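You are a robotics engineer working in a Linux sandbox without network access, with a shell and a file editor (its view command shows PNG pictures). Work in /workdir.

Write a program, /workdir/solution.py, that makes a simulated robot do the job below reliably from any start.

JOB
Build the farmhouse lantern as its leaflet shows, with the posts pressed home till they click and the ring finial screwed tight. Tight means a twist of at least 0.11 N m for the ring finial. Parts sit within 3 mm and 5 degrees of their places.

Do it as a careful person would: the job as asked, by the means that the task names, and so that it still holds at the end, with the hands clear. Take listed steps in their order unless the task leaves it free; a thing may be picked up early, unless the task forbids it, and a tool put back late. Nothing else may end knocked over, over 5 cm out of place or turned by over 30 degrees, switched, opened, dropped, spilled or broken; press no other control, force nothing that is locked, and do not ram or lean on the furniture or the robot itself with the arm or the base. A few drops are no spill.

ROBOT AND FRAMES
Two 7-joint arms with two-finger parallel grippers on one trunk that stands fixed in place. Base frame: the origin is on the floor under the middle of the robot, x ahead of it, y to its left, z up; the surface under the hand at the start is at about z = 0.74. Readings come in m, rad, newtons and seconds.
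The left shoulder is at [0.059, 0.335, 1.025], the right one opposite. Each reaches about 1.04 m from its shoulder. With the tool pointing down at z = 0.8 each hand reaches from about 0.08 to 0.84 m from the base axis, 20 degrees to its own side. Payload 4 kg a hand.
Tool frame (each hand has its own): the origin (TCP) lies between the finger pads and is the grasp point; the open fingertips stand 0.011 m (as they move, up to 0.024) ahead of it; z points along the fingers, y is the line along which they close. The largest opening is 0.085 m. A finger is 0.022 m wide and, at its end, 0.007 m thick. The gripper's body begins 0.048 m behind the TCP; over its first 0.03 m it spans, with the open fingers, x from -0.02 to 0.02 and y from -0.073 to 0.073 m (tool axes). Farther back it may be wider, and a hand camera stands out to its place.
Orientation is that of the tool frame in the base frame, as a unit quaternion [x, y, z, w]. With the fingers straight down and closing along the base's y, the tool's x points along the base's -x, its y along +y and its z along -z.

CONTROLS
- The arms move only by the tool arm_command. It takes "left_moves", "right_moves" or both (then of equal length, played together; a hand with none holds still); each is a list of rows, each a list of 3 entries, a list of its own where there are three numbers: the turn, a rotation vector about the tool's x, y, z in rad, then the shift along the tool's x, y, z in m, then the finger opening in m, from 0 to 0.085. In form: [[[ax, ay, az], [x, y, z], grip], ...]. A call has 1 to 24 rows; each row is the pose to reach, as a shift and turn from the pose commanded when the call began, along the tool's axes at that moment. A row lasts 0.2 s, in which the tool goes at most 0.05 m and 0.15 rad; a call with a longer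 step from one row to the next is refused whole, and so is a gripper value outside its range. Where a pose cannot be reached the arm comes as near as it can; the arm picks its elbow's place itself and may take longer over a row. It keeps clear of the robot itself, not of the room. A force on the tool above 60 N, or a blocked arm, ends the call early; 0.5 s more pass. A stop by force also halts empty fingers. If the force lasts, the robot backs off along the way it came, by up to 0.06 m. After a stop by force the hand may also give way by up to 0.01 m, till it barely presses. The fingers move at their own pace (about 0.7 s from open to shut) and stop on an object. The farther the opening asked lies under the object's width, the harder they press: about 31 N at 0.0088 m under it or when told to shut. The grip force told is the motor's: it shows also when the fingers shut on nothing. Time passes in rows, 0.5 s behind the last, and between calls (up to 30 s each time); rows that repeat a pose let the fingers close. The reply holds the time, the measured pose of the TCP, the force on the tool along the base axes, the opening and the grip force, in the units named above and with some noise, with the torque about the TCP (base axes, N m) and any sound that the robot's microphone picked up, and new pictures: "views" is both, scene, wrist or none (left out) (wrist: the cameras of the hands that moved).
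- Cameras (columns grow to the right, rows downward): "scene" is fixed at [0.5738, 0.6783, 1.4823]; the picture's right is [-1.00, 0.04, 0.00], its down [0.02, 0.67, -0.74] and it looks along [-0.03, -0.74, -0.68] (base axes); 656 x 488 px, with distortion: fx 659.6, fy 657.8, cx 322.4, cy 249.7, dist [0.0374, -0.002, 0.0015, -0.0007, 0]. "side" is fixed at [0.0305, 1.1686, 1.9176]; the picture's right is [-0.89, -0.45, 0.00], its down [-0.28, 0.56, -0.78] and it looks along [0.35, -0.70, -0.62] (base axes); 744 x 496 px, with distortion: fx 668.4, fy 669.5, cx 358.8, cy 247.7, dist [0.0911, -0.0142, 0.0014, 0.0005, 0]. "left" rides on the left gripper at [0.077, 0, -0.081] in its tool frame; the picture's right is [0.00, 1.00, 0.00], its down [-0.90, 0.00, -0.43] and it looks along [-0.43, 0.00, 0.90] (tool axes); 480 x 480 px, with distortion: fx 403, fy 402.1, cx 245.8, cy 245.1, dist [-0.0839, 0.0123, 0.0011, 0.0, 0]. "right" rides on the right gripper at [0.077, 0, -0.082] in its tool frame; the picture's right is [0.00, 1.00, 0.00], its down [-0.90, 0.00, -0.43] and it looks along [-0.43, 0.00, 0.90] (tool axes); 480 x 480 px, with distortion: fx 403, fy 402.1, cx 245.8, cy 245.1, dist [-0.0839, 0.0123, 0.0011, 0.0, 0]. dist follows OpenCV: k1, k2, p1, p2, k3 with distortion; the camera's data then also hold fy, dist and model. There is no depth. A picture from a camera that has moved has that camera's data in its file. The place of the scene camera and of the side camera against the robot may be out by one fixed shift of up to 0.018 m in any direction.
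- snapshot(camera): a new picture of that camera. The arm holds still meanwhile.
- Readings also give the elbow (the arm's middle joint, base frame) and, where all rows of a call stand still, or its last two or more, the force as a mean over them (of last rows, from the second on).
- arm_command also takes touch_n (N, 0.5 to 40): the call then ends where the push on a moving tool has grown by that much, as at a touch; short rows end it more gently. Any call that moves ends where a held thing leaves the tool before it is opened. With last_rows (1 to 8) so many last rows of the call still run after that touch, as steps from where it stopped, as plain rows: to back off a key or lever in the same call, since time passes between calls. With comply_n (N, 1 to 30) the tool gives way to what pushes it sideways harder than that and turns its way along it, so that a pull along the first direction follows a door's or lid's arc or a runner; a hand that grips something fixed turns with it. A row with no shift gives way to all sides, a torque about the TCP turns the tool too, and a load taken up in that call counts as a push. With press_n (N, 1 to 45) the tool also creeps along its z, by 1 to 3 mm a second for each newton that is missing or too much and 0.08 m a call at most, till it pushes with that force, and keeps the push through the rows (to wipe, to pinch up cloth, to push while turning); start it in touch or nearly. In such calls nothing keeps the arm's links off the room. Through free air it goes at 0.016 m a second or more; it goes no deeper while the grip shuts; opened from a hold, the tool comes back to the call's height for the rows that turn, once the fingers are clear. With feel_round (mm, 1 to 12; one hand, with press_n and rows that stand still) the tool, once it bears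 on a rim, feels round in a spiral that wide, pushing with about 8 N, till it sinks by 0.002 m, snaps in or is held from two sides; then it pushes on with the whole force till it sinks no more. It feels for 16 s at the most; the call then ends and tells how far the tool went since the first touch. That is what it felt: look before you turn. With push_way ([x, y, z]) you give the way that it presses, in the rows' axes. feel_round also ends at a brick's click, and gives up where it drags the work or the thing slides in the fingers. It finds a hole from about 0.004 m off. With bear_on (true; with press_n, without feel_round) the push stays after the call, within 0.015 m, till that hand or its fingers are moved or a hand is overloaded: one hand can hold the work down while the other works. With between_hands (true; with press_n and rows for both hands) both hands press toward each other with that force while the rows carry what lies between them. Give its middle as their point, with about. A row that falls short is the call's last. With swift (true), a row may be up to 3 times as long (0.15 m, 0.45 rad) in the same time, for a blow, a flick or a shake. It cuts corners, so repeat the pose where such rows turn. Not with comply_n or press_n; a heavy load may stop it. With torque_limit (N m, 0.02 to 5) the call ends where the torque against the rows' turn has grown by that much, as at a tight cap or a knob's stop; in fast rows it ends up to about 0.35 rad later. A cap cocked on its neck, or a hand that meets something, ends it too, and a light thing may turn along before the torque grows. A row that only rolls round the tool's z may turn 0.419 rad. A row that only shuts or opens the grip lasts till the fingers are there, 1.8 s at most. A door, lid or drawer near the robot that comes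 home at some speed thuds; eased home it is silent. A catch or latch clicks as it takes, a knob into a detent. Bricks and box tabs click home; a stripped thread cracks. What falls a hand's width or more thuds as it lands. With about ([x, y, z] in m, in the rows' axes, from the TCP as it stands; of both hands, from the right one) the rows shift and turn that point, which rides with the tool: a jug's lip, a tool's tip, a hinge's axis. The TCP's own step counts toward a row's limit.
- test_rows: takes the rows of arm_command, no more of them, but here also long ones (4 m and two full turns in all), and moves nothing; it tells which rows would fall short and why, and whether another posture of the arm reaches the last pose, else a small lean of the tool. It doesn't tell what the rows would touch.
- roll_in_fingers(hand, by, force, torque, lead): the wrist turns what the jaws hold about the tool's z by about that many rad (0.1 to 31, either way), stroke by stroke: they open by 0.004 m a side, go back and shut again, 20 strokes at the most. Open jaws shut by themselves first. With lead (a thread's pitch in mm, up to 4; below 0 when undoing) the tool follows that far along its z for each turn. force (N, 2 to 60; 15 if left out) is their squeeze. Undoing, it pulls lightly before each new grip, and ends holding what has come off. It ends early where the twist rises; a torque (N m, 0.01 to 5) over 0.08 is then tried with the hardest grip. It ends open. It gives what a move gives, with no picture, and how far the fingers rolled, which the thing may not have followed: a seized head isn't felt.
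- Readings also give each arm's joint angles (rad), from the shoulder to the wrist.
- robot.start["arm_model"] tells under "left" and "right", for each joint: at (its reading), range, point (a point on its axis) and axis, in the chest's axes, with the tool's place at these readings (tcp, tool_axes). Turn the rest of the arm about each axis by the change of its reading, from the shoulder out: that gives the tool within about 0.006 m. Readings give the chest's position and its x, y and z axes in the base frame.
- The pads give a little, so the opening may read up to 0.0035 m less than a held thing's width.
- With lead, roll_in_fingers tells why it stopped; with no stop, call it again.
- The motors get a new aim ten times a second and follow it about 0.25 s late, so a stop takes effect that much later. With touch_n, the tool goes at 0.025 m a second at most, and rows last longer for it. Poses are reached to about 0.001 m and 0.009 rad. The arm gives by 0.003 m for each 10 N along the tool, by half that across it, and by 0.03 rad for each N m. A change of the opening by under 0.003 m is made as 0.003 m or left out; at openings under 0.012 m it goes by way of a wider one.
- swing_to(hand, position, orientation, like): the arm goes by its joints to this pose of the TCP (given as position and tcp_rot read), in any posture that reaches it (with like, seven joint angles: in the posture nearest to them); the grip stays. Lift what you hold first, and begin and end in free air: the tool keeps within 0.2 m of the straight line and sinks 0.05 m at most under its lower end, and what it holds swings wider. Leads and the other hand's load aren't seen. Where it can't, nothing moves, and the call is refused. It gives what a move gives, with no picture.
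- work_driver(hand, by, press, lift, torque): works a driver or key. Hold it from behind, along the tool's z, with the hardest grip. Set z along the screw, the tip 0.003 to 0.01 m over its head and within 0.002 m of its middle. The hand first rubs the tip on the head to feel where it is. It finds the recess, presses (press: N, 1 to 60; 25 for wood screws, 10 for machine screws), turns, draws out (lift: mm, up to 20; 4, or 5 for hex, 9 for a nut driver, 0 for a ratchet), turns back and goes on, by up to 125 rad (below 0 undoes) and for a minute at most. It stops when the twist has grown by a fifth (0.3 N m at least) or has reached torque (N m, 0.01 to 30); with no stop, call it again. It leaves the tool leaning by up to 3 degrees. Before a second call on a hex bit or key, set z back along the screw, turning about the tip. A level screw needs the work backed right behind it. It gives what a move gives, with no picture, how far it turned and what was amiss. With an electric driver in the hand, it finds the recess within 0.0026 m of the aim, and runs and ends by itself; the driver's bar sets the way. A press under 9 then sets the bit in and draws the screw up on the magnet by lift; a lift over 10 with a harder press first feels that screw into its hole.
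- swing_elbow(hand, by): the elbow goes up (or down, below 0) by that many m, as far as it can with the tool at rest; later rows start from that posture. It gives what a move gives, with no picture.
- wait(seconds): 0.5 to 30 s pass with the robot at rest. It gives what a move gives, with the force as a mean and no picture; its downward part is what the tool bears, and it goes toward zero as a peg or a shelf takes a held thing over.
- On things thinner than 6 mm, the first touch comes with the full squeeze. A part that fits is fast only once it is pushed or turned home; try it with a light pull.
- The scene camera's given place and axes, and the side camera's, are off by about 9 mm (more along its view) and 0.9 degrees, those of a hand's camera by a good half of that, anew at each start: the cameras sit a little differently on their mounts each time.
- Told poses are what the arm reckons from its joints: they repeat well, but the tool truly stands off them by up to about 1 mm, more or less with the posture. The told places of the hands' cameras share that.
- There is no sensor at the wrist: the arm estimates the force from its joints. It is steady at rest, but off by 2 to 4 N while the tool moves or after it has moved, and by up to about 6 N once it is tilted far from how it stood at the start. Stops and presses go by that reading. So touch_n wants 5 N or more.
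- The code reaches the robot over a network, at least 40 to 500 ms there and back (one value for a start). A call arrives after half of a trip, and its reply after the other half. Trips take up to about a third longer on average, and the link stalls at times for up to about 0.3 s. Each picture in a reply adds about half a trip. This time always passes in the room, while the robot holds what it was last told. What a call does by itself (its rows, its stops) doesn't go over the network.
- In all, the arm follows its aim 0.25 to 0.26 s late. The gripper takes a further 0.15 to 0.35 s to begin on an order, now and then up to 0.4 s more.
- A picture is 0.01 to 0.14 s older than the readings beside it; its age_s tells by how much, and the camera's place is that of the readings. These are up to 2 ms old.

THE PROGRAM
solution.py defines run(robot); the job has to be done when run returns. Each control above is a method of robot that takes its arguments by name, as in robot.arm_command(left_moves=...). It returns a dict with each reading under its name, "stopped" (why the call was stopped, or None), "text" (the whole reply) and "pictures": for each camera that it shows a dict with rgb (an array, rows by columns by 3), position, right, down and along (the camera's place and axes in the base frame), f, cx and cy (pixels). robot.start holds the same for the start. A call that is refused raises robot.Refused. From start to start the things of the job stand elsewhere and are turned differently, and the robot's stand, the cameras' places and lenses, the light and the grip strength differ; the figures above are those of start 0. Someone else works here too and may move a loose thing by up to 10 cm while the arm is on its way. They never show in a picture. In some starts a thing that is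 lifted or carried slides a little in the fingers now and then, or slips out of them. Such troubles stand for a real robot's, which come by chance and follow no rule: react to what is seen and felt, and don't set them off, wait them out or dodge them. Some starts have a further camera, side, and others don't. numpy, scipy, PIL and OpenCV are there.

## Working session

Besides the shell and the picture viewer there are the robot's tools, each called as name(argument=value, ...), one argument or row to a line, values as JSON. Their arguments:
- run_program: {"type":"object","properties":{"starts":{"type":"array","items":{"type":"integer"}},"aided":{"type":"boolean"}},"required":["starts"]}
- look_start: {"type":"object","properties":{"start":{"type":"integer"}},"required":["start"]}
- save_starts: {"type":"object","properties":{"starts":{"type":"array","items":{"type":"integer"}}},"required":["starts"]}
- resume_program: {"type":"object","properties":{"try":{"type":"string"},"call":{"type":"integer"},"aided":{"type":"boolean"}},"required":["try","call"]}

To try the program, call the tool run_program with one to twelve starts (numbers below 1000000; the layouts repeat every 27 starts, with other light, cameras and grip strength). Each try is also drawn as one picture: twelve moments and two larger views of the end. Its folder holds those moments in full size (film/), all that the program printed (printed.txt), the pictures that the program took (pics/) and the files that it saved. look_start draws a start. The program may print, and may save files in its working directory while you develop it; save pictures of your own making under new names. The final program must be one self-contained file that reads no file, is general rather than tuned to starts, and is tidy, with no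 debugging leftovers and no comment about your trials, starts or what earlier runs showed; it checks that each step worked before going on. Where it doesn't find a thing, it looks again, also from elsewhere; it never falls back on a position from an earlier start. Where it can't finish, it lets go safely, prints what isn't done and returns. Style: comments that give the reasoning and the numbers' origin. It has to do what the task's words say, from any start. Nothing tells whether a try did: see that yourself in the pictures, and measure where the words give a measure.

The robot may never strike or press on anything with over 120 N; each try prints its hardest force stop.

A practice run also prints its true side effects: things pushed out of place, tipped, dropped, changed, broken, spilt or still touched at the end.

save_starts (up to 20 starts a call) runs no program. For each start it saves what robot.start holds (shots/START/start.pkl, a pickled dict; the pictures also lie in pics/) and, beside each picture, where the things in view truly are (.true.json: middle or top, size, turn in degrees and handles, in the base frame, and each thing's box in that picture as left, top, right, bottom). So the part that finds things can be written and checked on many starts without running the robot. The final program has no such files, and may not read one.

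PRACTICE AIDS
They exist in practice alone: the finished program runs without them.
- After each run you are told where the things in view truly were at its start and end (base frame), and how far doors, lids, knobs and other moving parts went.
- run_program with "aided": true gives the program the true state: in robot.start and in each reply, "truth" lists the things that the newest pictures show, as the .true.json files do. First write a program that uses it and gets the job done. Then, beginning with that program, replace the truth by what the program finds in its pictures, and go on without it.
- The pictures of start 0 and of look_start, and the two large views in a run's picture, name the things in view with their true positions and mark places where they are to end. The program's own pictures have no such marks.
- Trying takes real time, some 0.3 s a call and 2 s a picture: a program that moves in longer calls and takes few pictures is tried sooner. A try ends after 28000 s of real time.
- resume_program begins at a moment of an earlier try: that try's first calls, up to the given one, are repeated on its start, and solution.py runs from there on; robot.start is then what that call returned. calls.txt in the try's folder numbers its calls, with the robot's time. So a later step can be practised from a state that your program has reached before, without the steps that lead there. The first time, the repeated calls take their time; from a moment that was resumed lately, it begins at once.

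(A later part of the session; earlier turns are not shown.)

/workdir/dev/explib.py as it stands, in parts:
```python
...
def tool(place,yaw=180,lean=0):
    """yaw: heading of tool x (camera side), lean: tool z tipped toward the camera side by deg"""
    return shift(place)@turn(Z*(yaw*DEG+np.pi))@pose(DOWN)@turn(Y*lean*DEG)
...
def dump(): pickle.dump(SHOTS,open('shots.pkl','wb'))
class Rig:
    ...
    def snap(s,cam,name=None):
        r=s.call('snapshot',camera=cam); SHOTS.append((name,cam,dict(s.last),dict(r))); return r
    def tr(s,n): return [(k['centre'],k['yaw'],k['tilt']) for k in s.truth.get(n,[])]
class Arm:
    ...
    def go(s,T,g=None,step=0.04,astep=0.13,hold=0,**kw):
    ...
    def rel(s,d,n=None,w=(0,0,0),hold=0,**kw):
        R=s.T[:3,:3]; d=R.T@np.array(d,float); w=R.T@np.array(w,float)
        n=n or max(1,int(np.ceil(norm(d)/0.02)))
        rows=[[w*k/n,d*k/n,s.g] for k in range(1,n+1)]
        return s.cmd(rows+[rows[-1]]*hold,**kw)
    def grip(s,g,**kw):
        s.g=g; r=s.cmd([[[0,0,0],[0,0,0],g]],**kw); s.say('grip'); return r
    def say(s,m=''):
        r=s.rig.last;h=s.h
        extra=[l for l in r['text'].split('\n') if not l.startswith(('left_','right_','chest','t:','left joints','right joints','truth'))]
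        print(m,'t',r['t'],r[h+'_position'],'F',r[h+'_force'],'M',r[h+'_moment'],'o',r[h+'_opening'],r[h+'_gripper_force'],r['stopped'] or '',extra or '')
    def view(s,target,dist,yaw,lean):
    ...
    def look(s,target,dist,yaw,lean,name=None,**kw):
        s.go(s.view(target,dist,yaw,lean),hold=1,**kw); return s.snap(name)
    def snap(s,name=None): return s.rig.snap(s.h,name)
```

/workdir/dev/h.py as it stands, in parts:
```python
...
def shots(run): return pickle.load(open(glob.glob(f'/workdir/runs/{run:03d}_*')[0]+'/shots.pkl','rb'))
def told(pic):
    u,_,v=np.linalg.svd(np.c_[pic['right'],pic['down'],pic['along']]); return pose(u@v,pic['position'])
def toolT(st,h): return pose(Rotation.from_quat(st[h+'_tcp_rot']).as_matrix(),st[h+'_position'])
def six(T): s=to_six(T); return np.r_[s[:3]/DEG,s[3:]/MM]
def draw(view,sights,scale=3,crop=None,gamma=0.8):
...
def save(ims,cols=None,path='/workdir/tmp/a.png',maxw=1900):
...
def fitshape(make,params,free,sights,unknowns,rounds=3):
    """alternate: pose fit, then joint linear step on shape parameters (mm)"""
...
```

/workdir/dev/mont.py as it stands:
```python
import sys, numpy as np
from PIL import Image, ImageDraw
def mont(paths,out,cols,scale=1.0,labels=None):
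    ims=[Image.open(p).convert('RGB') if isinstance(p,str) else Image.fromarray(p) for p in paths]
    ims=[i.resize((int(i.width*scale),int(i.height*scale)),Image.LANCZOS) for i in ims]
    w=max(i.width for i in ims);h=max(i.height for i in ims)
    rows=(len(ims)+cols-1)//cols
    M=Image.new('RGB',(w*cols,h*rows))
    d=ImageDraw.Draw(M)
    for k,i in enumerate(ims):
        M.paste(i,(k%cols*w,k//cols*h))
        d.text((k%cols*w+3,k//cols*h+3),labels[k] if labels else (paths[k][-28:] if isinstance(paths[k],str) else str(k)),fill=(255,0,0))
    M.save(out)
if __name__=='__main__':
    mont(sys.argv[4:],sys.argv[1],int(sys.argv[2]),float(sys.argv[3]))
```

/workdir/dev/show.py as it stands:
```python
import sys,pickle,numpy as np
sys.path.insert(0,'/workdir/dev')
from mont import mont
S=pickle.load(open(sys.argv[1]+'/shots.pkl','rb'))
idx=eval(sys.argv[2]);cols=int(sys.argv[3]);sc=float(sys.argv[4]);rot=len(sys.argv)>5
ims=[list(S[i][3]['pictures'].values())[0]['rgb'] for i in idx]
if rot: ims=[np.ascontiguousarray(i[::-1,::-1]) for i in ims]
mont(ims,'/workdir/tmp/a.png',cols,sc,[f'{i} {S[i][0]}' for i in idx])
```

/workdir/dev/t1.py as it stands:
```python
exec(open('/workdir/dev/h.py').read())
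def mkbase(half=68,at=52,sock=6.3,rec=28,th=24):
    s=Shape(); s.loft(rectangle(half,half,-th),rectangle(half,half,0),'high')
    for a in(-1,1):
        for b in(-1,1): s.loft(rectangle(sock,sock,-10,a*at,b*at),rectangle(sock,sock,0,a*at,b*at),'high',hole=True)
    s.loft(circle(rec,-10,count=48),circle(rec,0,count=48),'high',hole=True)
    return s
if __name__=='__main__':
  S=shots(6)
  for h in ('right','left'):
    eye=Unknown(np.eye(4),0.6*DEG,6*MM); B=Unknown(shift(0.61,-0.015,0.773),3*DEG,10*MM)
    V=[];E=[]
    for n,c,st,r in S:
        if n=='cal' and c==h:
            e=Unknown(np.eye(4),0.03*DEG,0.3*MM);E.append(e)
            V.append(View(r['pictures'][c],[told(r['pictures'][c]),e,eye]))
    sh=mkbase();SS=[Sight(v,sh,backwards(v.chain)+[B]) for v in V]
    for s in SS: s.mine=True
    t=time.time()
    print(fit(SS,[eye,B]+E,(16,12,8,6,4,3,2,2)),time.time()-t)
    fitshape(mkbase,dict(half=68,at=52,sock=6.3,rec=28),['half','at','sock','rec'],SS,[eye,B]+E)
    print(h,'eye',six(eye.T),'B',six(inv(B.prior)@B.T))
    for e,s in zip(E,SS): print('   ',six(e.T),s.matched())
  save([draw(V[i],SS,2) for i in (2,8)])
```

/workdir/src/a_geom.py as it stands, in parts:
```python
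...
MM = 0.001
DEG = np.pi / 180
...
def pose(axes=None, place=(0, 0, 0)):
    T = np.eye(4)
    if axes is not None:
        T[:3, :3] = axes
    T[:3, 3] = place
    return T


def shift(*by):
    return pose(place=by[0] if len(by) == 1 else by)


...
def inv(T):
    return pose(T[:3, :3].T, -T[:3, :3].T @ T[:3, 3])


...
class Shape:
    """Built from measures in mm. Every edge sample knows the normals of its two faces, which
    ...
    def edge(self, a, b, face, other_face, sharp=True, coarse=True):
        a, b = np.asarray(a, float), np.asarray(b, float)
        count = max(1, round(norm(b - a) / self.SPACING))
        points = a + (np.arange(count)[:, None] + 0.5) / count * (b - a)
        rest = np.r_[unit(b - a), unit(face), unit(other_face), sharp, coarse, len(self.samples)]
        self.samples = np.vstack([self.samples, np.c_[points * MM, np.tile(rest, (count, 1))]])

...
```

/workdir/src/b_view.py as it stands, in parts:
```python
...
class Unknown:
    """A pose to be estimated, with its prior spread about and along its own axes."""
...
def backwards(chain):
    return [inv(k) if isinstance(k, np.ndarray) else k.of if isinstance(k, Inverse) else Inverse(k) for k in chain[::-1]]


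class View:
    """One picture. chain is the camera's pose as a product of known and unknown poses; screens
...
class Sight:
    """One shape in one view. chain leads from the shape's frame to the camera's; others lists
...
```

```bash
cd /workdir; cat > dev/t2.py <<'E'
exec(open('/workdir/dev/h.py').read())
for run in (5,6):
  S=shots(run)
  for h in ('right','left'):
    A=[];b=[]
    for n,c,st,r in S:
        if c==h:
            T=toolT(st,h);C=told(r['pictures'][c])
            A.append(np.c_[T[:3,:3],np.eye(3)]);b.append(C[:3,3]-T[:3,3])
    A=np.vstack(A);b=np.concatenate(b);x=np.linalg.lstsq(A,b,rcond=None)[0]
    print(run,h,x*1000,np.std(A@x-b)*1000)
    W=[Rotation.from_matrix((inv(toolT(st,h))@told(r['pictures'][c]))[:3,:3]) for n,c,st,r in S if c==h]
    W=Rotation.concatenate(W);print(np.round(W.mean().as_matrix(),4).T.tolist(),np.std((W.mean().inv()*W).as_rotvec(degrees=True),0))
S=shots(6)
ims=[S[i][3]['pictures']['right']['rgb'] for i in (9,12)]
save([cv2.resize((255*(i/255.)**0.6).astype(np.uint8)[280:480,x:x+160],None,fx=5,fy=5,interpolation=cv2.INTER_CUBIC) for i,x in zip(ims,(320,40))])
E
python3 dev/t2.py
```

```text
5 right [ 77.02  36.53 -81.48  -1.06 -35.84   0.38] 0.20596163829202882
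[[-0.001, 1.0, -0.0008], [-0.9025, -0.0012, -0.4308], [-0.4308, 0.0003, 0.9025]] [0.08 0.04 0.03]
5 left [ 76.85  -0.26 -81.74   0.71   0.45  -0.94] 0.25831831885283907
[[-0.0012, 1.0, 0.0003], [-0.9023, -0.001, -0.4311], [-0.4311, -0.0008, 0.9023]] [0.04 0.03 0.04]
6 right [ 76.89   0.06 -81.62  -1.25  -0.73   0.67] 0.15733415704386178
[[-0.0003, 1.0, -0.0004], [-0.9026, -0.0004, -0.4305], [-0.4305, 0.0002, 0.9026]] [0.03 0.03 0.05]
6 left [ 76.92  -0.03 -81.33   0.     0.99  -0.95] 0.15054427158254396
[[-0.0005, 1.0, -0.001], [-0.9028, -0.0009, -0.4301], [-0.4301, 0.0007, 0.9028]] [0.05 0.03 0.05]
```

View /workdir/tmp/a.png

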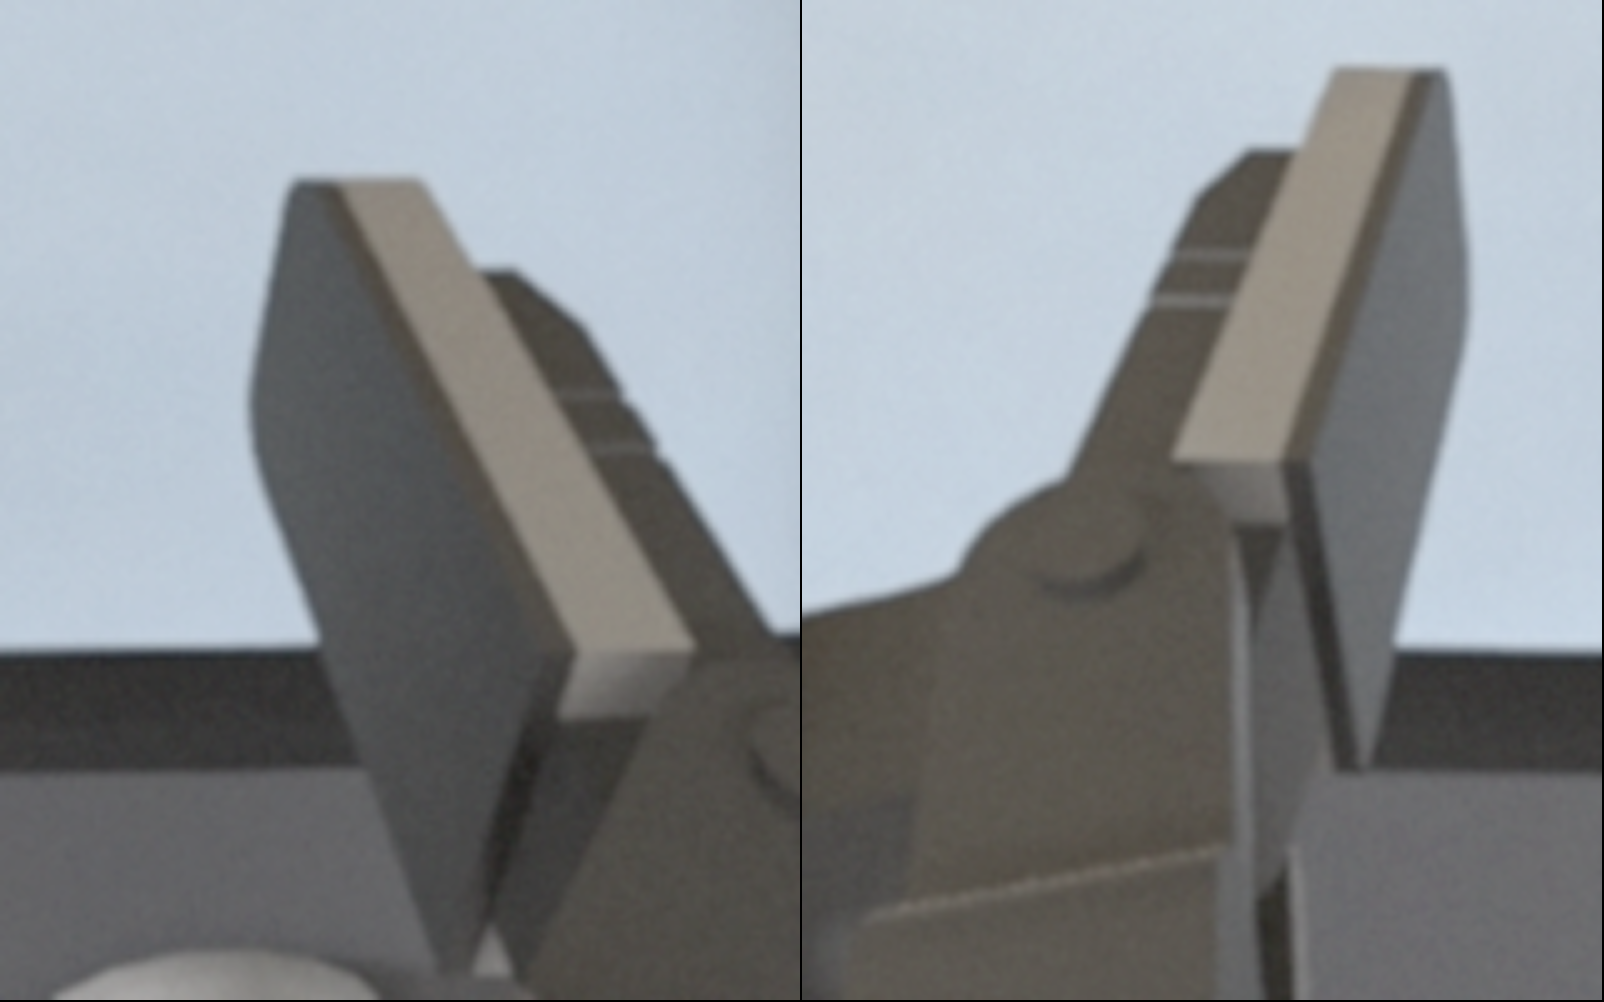

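```bash
cd /workdir; cat >> dev/h.py <<'E'
MOUNT0=pose(np.array([[0,1,0],[-0.9026,0,-0.4305],[-0.4305,0,0.9026]]).T,[0.0769,0,-0.0815])
def toolof(st,h,pic): return pose(told(pic)[:3,:3]@MOUNT0[:3,:3].T,st[h+'_position'])
E
cat > dev/t3.py <<'E'
exec(open('/workdir/dev/h.py').read())
exec(open('/workdir/dev/t1.py').read().split('\n',1)[1].split("if __name__")[0])
def mkfing(w=85,tip=11,hw=11,ln=37.5,th=7.3,x0=0,y0=0):
    s=Shape(dark=True)
    for sg in(-1,1):
        i,o=sg*w/2+y0,sg*(w/2+th)+y0
        s.edge((hw+x0,i,tip),(-hw+x0+3,i,tip),Z,-sg*Y)
        s.edge((-hw+x0,i,tip-3),(-hw+x0,i,tip-ln),-X,-sg*Y)
        s.edge((hw+x0,o,tip-3),(hw+x0,o,tip-ln),X,sg*Y)
        s.edge((hw+x0,i+sg*1,tip),(hw+x0,o,tip),X,Z)
        s.edge((hw+x0,i+sg*2,tip-ln),(hw+x0,o,tip-ln),X,-Z)
    return s
S=shots(6);out=[]
for h in ('right','left'):
    eye=Unknown(MOUNT0,0.6*DEG,6*MM); B=Unknown(shift(0.61,-0.015,0.773),3*DEG,10*MM)
    V=[];E=[]
    for n,c,st,r in S:
        if n=='cal' and c==h:
            e=Unknown(np.eye(4),0.03*DEG,0.3*MM);E.append(e)
            V.append(View(r['pictures'][c],[toolof(st,c,r['pictures'][c]),e,eye]))
    sh=mkbase(sock=6.4,rec=27.8);SS=[Sight(v,sh,backwards(v.chain)+[B]) for v in V]
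    print(fit(SS,[eye,B]+E,(16,12,8,6,4,3,2,2)))
    print(h,'eye',six(inv(MOUNT0)@eye.T),'B',six(inv(B.prior)@B.T),'e',np.std([six(e.T) for e in E],0))
    pickle.dump(eye.T,open(f'/workdir/tmp/eye6{h}.pkl','wb'))
    for n,c,st,r in S:
        if n.startswith('finger') and c==h and st[h+'_opening']>0.005:
            w=st[h+'_opening']*1000
            v=View(r['pictures'][c],[eye.T]);u=Unknown(np.eye(4),1e-6,1e-6)
            p=dict(w=w,tip=24-(57-np.sqrt(57**2-(w/2-6)**2)),hw=11,ln=37.5,th=7.0,x0=0,y0=0)
            s=Sight(v,mkfing(**p),[inv(eye.T),u]);s.mine=True
            print(w,end=' ');fitshape(mkfing,p,['w','tip','ln','th','x0','y0'],[s],[u],5)
            if w>80 or 35<w<45: out.append(draw(v,[s],2,(0,280,480,480)))
save(out,2)
E
python3 dev/t3.py
```

```text
0.9983704508419338
right eye [-0.48 -0.02 -0.13  4.33  0.44 -3.66] B [-0.01  0.    0.01  0.17  0.16 -0.23] e [0.   0.   0.   0.12 0.07 0.12]
85.3 {'w': (85.28, 0.98), 'tip': (11.0, 1.1), 'ln': (37.44, 0.34), 'th': (6.35, 0.3), 'x0': (0.04, 1.02), 'y0': (0.17, 0.07)} medres 0.098
69.9 {'w': (70.26, 0.83), 'tip': (16.24, 1.2), 'ln': (37.51, 0.37), 'th': (6.29, 0.28), 'x0': (0.17, 1.06), 'y0': (0.16, 0.07)} medres 0.052
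55.199999999999996 {'w': (55.26, 0.67), 'tip': (20.0, 1.28), 'ln': (37.55, 0.43), 'th': (6.33, 0.25), 'x0': (0.2, 1.09), 'y0': (0.16, 0.07)} medres 0.055
39.9 {'w': (40.29, 0.51), 'tip': (22.49, 1.34), 'ln': (37.55, 0.52), 'th': (6.35, 0.23), 'x0': (0.19, 1.12), 'y0': (0.16, 0.07)} medres 0.085
25.2 {'w': (25.27, 0.33), 'tip': (23.63, 1.39), 'ln': (37.32, 0.72), 'th': (6.36, 0.21), 'x0': (0.25, 1.17), 'y0': (0.15, 0.07)} medres 0.064
12.0 {'w': (12.93, 0.17), 'tip': (27.12, 1.45), 'ln': (35.81, 0.53), 'th': (6.85, 0.2), 'x0': (-4.01, 0.93), 'y0': (0.02, 0.07)} medres 0.138
1.0
left eye [-0.46 -0.83 -0.33 -3.02 -3.34  6.55] B [-0.   -0.01 -0.07  0.35  0.57 -0.7 ] e [0.   0.   0.   0.05 0.06 0.13]
85.3 {'w': (85.35, 1.02), 'tip': (11.14, 1.02), 'ln': (37.38, 0.38), 'th': (6.47, 0.32), 'x0': (-0.03, 1.06), 'y0': (0.06, 0.07)} medres 0.136
70.3 {'w': (70.29, 0.87), 'tip': (16.37, 1.12), 'ln': (37.45, 0.37), 'th': (6.45, 0.29), 'x0': (0.06, 1.1), 'y0': (0.06, 0.06)} medres 0.11
55.199999999999996 {'w': (55.23, 0.71), 'tip': (20.03, 1.21), 'ln': (37.42, 0.41), 'th': (6.44, 0.27), 'x0': (0.16, 1.13), 'y0': (0.05, 0.06)} medres 0.072
40.300000000000004 {'w': (40.21, 0.54), 'tip': (22.36, 1.28), 'ln': (37.35, 0.5), 'th': (6.43, 0.25), 'x0': (0.28, 1.18), 'y0': (0.05, 0.06)} medres 0.073
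25.2 {'w': (25.22, 0.35), 'tip': (23.81, 1.34), 'ln': (37.51, 0.67), 'th': (6.43, 0.23), 'x0': (0.42, 1.23), 'y0': (0.05, 0.06)} medres 0.078
12.4 {'w': (12.31, 0.2), 'tip': (23.72, 1.39), 'ln': (36.86, 0.98), 'th': (6.48, 0.21), 'x0': (0.29, 1.32), 'y0': (0.03, 0.06)} medres 0.173
```

View /workdir/tmp/a.png

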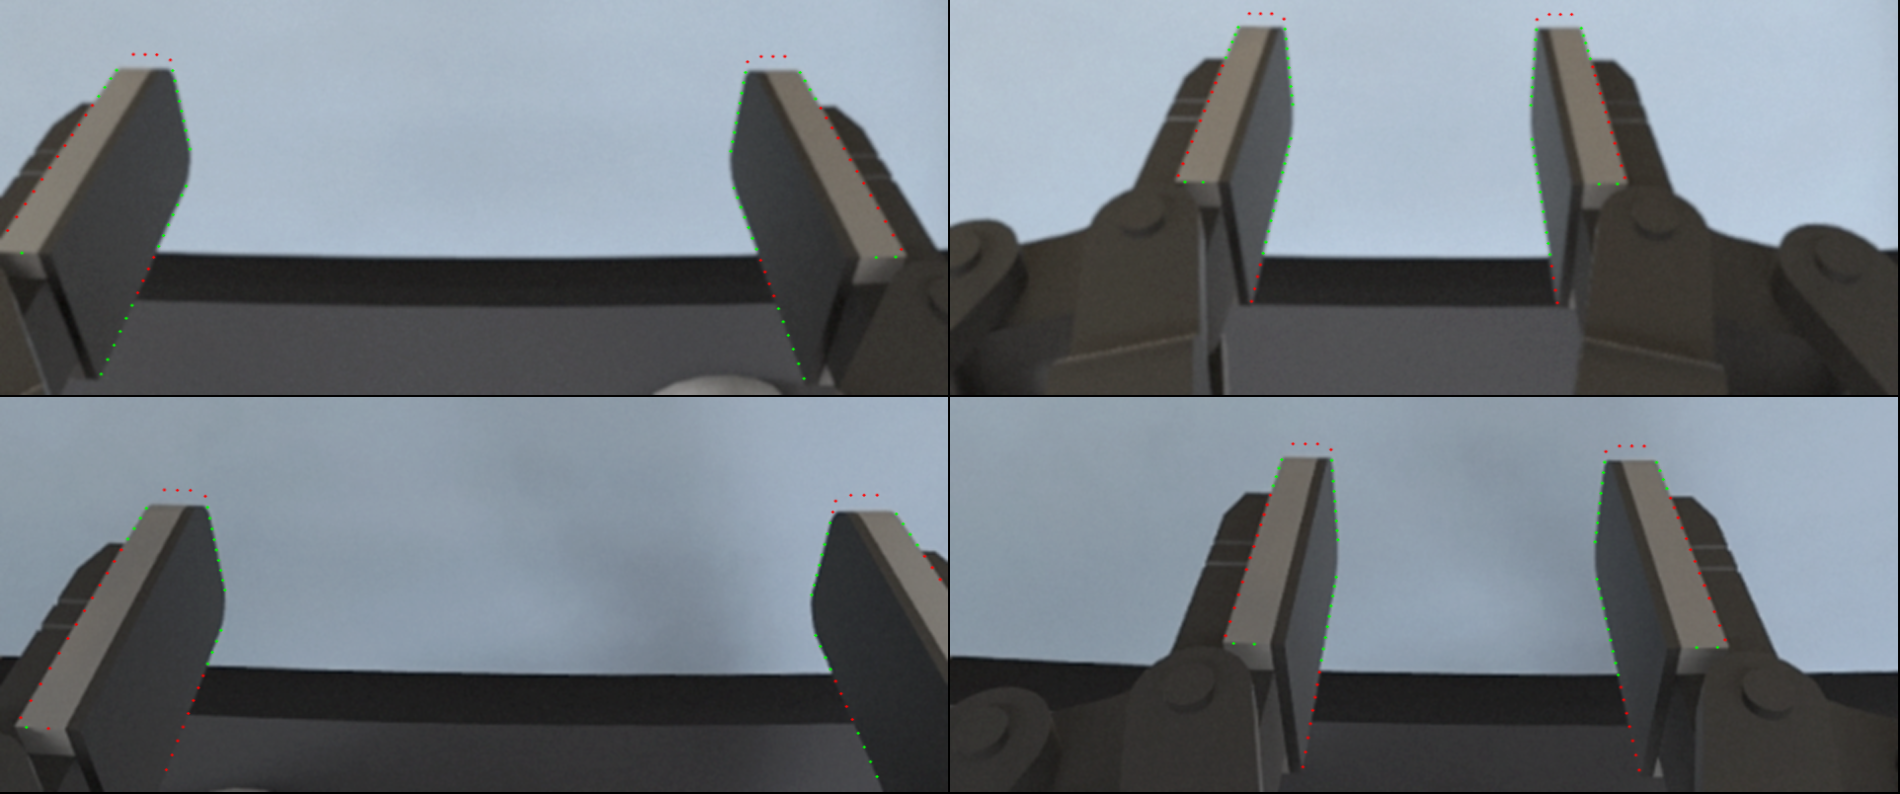

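```bash
cd /workdir; cat >> dev/explib.py <<'E'
def tip(w): return 0.024-(0.057-np.sqrt(0.057**2-(w/2-0.006)**2))
def up(T,d): return shift(0,0,d)@T
E
cat src/a_geom.py dev/explib.py > solution.py; cat >> solution.py <<'E'
def run(robot):
    G=Rig(robot);L,R=G.L,G.R
    B=np.array([0.61,-0.015,0.773])
    L.go(tool([0.42,0.42,1.1],0,10))
    R.go(tool([0.5,-0.2,1.05],10,15))
    for n,p,d in [('holder',[0.52,-0.205,0.765],0.17),('finial',[0.5,-0.133,0.776],0.18),('wreath',[0.652,-0.201,0.757],0.19),('candle',[0.758,-0.207,0.80],0.22),('frame',[0.743,-0.419,0.76],0.24),('roof',[0.497,-0.375,0.79],0.24)]:
        for yaw,lean in ((0,25),(70,0),(0,65) if n!='wreath' else (-60,10)):
            R.go(up(R.T,0.03))
            R.look(p,d,yaw,lean,n)
    R.go(tool([0.52,-0.205,0.95],0,0))
    # holder
    T=tool([0.52,-0.205,0.765+tip(0.054)],0,0)
    R.go(up(T,0.05),g=0.075);R.go(T);R.grip(0.04);R.go(up(T,0.06));R.say('lifted');R.snap('held holder')
    T=tool([0.61,-0.015,0.765+tip(0.054)+0.024],0,0)
    R.go(up(T,0.03));R.go(up(T,0.004),hold=2);R.say('above');R.snap('holder above')
    R.rel([0,0,-0.025],n=10,touch_n=6);R.say('touch')
    R.rel([0,0,0],hold=2);R.say('still')
    R.grip(0.065);R.go(up(R.T,0.08));R.snap('holder in');print(G.tr('candle holder'))
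    # wreath
    T=tool([0.652,-0.201-0.037,0.752+tip(0.014)],0,0)
    R.go(up(T,0.07),g=0.04);R.go(T);R.grip(0.0);R.go(up(T,0.06));R.say('lifted');R.snap('held wreath');print(G.tr('boxwood candle ring'))
    T=tool([0.61,-0.015-0.037,0.752+tip(0.014)+0.024],0,0)
    R.go(up(T,0.04));R.go(up(T,0.02),hold=2);R.snap('wreath above')
    L.go(tool([0.5,0.2,1.05],-40,30));L.look(B+[0,0,0.02],0.22,0,75,'wreath side');print(G.tr('boxwood candle ring'))
    R.rel([0,0,-0.022],n=10,touch_n=6);R.say('touch');L.snap('wreath side');print(G.tr('boxwood candle ring'))
    R.grip(0.03);R.go(up(R.T,0.08));R.snap('wreath in');L.snap('wreath side');print(G.tr('boxwood candle ring'))
    # candle
    T=tool([0.758,-0.207,0.812],0,15)
    R.go(up(T,0.08),g=0.07);R.go(T);R.grip(0.035);R.go(up(T,0.08));R.say('lifted');R.snap('held candle');print(G.tr('pillar candle'))
    T=tool([0.61,-0.015,0.812+0.042],0,15)
    R.go(up(T,0.03));R.go(T,hold=2);R.snap('candle above');L.snap('candle side')
    R.rel([0,0,-0.035],n=14,touch_n=6);R.say('touch');L.snap('candle side');print(G.tr('pillar candle'))
    R.grip(0.06);R.go(up(R.T,0.1));R.snap('candle in');print(G.tr('pillar candle'))
    L.go(tool([0.5,0.2,1.05],0,20))
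    dump()
E
```

```text
(no output)
```

run_program(
  starts=[21],
  aided=true,
)

```text
start 21: the program ran to its end; ended at 143 s after 104 calls; force stops 0; side effects: none; picture: runs/007_start21/film.png
truly, at the start (base frame, m): candle holder middle [0.52, -0.205, 0.762], turned -90.0 degrees; boxwood candle ring middle [0.652, -0.201, 0.757], turned -96.0 degrees; pillar candle middle [0.758, -0.207, 0.788], turned 4.0 degrees; cross panel middle [0.525, 0.305, 0.813], turned -90.0 degrees; cross panel middle [0.59, 0.305, 0.813], turned -90.0 degrees; cross panel middle [0.655, 0.305, 0.813], turned -90.0 degrees; cross panel middle [0.72, 0.305, 0.813], turned -90.0 degrees; top frame middle [0.743, -0.419, 0.759], turned -161.0 degrees; lantern roof middle [0.497, -0.375, 0.79], turned -155.0 degrees; roof disc middle [0.505, 0.103, 0.762], turned -90.0 degrees; corner post middle [0.525, 0.175, 0.83], turned -90.0 degrees; corner post middle [0.59, 0.175, 0.83], turned -90.0 degrees; corner post middle [0.655, 0.175, 0.83], turned -90.0 degrees; corner post middle [0.72, 0.175, 0.83], turned -90.0 degrees; ring finial middle [0.5, -0.133, 0.776], turned -90.0 degrees; lantern base middle [0.61, -0.015, 0.761], turned -90.0 degrees
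truly, at the end (base frame, m): candle holder middle [0.61, -0.014, 0.774], turned -91.0 degrees; boxwood candle ring middle [0.611, -0.016, 0.781], turned -95.0 degrees; pillar candle middle [0.609, -0.014, 0.804], turned 4.0 degrees; cross panel middle [0.525, 0.305, 0.813], turned -90.0 degrees; cross panel middle [0.59, 0.305, 0.813], turned -90.0 degrees; cross panel middle [0.655, 0.305, 0.813], turned -90.0 degrees; cross panel middle [0.72, 0.305, 0.813], turned -90.0 degrees; top frame middle [0.743, -0.419, 0.759], turned -161.0 degrees; lantern roof middle [0.497, -0.375, 0.79], turned -155.0 degrees; roof disc middle [0.505, 0.103, 0.762], turned -90.0 degrees; corner post middle [0.525, 0.175, 0.83], turned -90.0 degrees; corner post middle [0.59, 0.175, 0.83], turned -90.0 degrees; corner post middle [0.655, 0.175, 0.83], turned -90.0 degrees; corner post middle [0.72, 0.175, 0.83], turned -90.0 degrees; ring finial middle [0.5, -0.133, 0.776], turned -90.0 degrees; lantern base middle [0.61, -0.015, 0.761], turned -90.0 degrees
ss of base, trunk or arm so far: 65 N', 'stops so far: 5']
grip t 102.6 [0.6103, -0.014, 0.8055] F [1.6, 0.1, 3.3] M [0.01, 0.14, 0.09] o 0.0651 0.0  ['hardest press of base, trunk or arm so far: 65 N', 'stops so far: 5']
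[([0.611, -0.014, 0.774], -90.0, 0)]
grip t 108.0 [0.6519, -0.2376, 0.7765] F [-0.7, 0.5, -0.7] M [-0.19, -0.05, 0.09] o 0.0181 23.6  ['hardest press of base, trunk or arm so far: 65 N', 'stops so far: 5']
lifted t 109.1 [0.6526, -0.2385, 0.8359] F [0.2, 0.6, -2.1] M [-0.06, -0.07, 0.18] o 0.0181 24.0  ['hardest press of base, trunk or arm so far: 65 N', 'stops so far: 5']
[([0.652, -0.201, 0.816], -96.0, 0)]
[([0.61, -0.015, 0.801], -95.0, 0)]
touch t 120.9 [0.6113, -0.0517, 0.8112] F [1.8, 0.9, 1.4] M [-0.12, 0.3, 0.3] o 0.0181 23.9 stopped in row 8 (right hand): the force on the tool changed by as much as was asked; the commanded pose now lies on the row's line, as far along as the tool got ['hardest press of base, trunk or arm so far: 65 N', 'stops so far: 5', "stopped in row 8 (right hand): the force on the tool changed by as much as was asked; the commanded pose now lies on the row's line, as far along as the tool got"]
[([0.61, -0.015, 0.792], -95.0, 0)]
grip t 122.3 [0.6113, -0.0517, 0.8111] F [1.8, 1.1, 0.4] M [-0.13, 0.28, 0.29] o 0.03 0.1  ['hardest press of base, trunk or arm so far: 65 N', 'stops so far: 5']
[([0.611, -0.016, 0.781], -95.0, 0)]
grip t 128.3 [0.7583, -0.2076, 0.812] F [-0.6, -0.5, 0.6] M [0.05, -0.09, 0.0] o 0.0468 22.9  ['hardest press of base, trunk or arm so far: 65 N', 'stops so far: 5']
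lifted t 129.5 [0.7576, -0.2065, 0.8911] F [-0.1, 0.2, -2.0] M [-0.01, -0.09, 0.16] o 0.0468 24.0  ['hardest press of base, trunk or arm so far: 65 N', 'stops so far: 5']
[([0.757, -0.207, 0.868], 4.0, 0)]
touch t 136.3 [0.6102, -0.0142, 0.828] F [-1.2, -0.8, 1.9] M [0.09, -0.26, 0.29] o 0.0468 24.2 stopped in row 12 (right hand): the force on the tool changed by as much as was asked; the commanded pose now lies on the row's line, as far along as the tool got ['hardest press of base, trunk or arm so far: 65 N', 'stops so far: 5', "stopped in row 12 (right hand): the force on the tool changed by as much as was asked; the commanded pose now lies on the row's line, as far along as the tool got"]
[([0.61, -0.014, 0.805], 4.0, 0)]
grip t 137.9 [0.6102, -0.0143, 0.828] F [-1.3, -0.8, 1.8] M [0.1, -0.25, 0.29] o 0.0601 0.1  ['hardest press of base, trunk or arm so far: 65 N', 'stops so far: 5']
[([0.609, -0.014, 0.804], 4.0, 0)]
```

```bash
cd /workdir; head -14 runs/007_start21/printed.txt | cut -c1-420; python3 -c "
import pickle
S=pickle.load(open('runs/007_start21/shots.pkl','rb'));print([(i,s[0]) for i,s in enumerate(S)])"; python3 dev/show.py runs/007_start21 "range(18)" 6 0.66; cp tmp/a.png tmp/b.png;  python3 dev/show.py runs/007_start21 "range(18,32)" 5 0.8
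```

```text
['right hand out of reach, approached as far as the arm can: row 14 (row 14: joint 4 at its end (1 is at the shoulder); short by 0.006 m and 0.087 rad)']
['right hand out of reach, approached as far as the arm can: row 17 (row 17: joint 4, 6 at its end (1 is at the shoulder); short by 0.004 m and 0.052 rad)']
['right hand out of reach, approached as far as the arm can: row 13 (row 13: joint 4 at its end (1 is at the shoulder); short by 0.003 m and 0.052 rad)']
['right hand out of reach, approached as far as the arm can: row 1 (row 1: joint 4 at its end (1 is at the shoulder); short by 0.02 m and 0.0 rad)']
right STOP stopped in row 4 (right hand): the arm was blocked (upper arm on something outside); the commanded pose is now the measured one
right STOP stopped in row 8 (right hand): the arm was blocked (upper arm on something outside); the commanded pose is now the measured one
right STOP stopped in row 2 (right hand): the arm was blocked; the commanded pose is now the measured one
right STOP stopped in row 8 (right hand): the arm was blocked (upper arm on something outside); the commanded pose is now the measured one
right STOP stopped in row 3 (right hand): the arm was blocked; the commanded pose is now the measured one
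grip t 93.7 [0.5196, -0.2049, 0.7854] F [0.8, 0.2, 0.5] M [0.06, 0.01, 0.11] o 0.054 23.6  ['hardest press of base, trunk or arm so far: 65 N', 'stops so far: 5']
lifted t 94.9 [0.5201, -0.2056, 0.8455] F [0.2, -0.6, 0.4] M [-0.01, 0.03, 0.28] o 0.054 23.6  ['hardest press of base, trunk or arm so far: 65 N', 'stops so far: 5']
above t 98.2 [0.6103, -0.0146, 0.8134] F [0.9, 1.2, 1.3] M [-0.08, 0.04, 0.13] o 0.054 23.7  ['hardest press of base, trunk or arm so far: 65 N', 'stops so far: 5']
touch t 100.2 [0.6103, -0.014, 0.8055] F [1.1, 0.0, 3.5] M [0.02, 0.14, 0.09] o 0.054 23.2 stopped in row 6 (right hand): the force on the tool changed by as much as was asked; the commanded pose now lies on the row's line, as far along as the tool got ['hardest press of base, trunk or arm so far: 65 N', 'stops so far: 5', "stopped in row 6 (right hand): the force on the tool changed by as much as was asked; the comm
still t 101.4 [0.6103, -0.014, 0.8055] F [1.4, 0.0, 3.3] M [0.0, 0.13, 0.09] o 0.054 23.3  ['hardest press of base, trunk or arm so far: 65 N', 'stops so far: 5']
[(0, 'holder'), (1, 'holder'), (2, 'holder'), (3, 'finial'), (4, 'finial'), (5, 'finial'), (6, 'wreath'), (7, 'wreath'), (8, 'wreath'), (9, 'candle'), (10, 'candle'), (11, 'candle'), (12, 'frame'), (13, 'frame'), (14, 'frame'), (15, 'roof'), (16, 'roof'), (17, 'roof'), (18, 'held holder'), (19, 'holder above'), (20, 'holder in'), (21, 'held wreath'), (22, 'wreath above'), (23, 'wreath side'), (24, 'wreath side'), (25, 'wreath in'), (26, 'wreath side'), (27, 'held candle'), (28, 'candle above'), (29, 'candle side'), (30, 'candle side'), (31, 'candle in')]
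```

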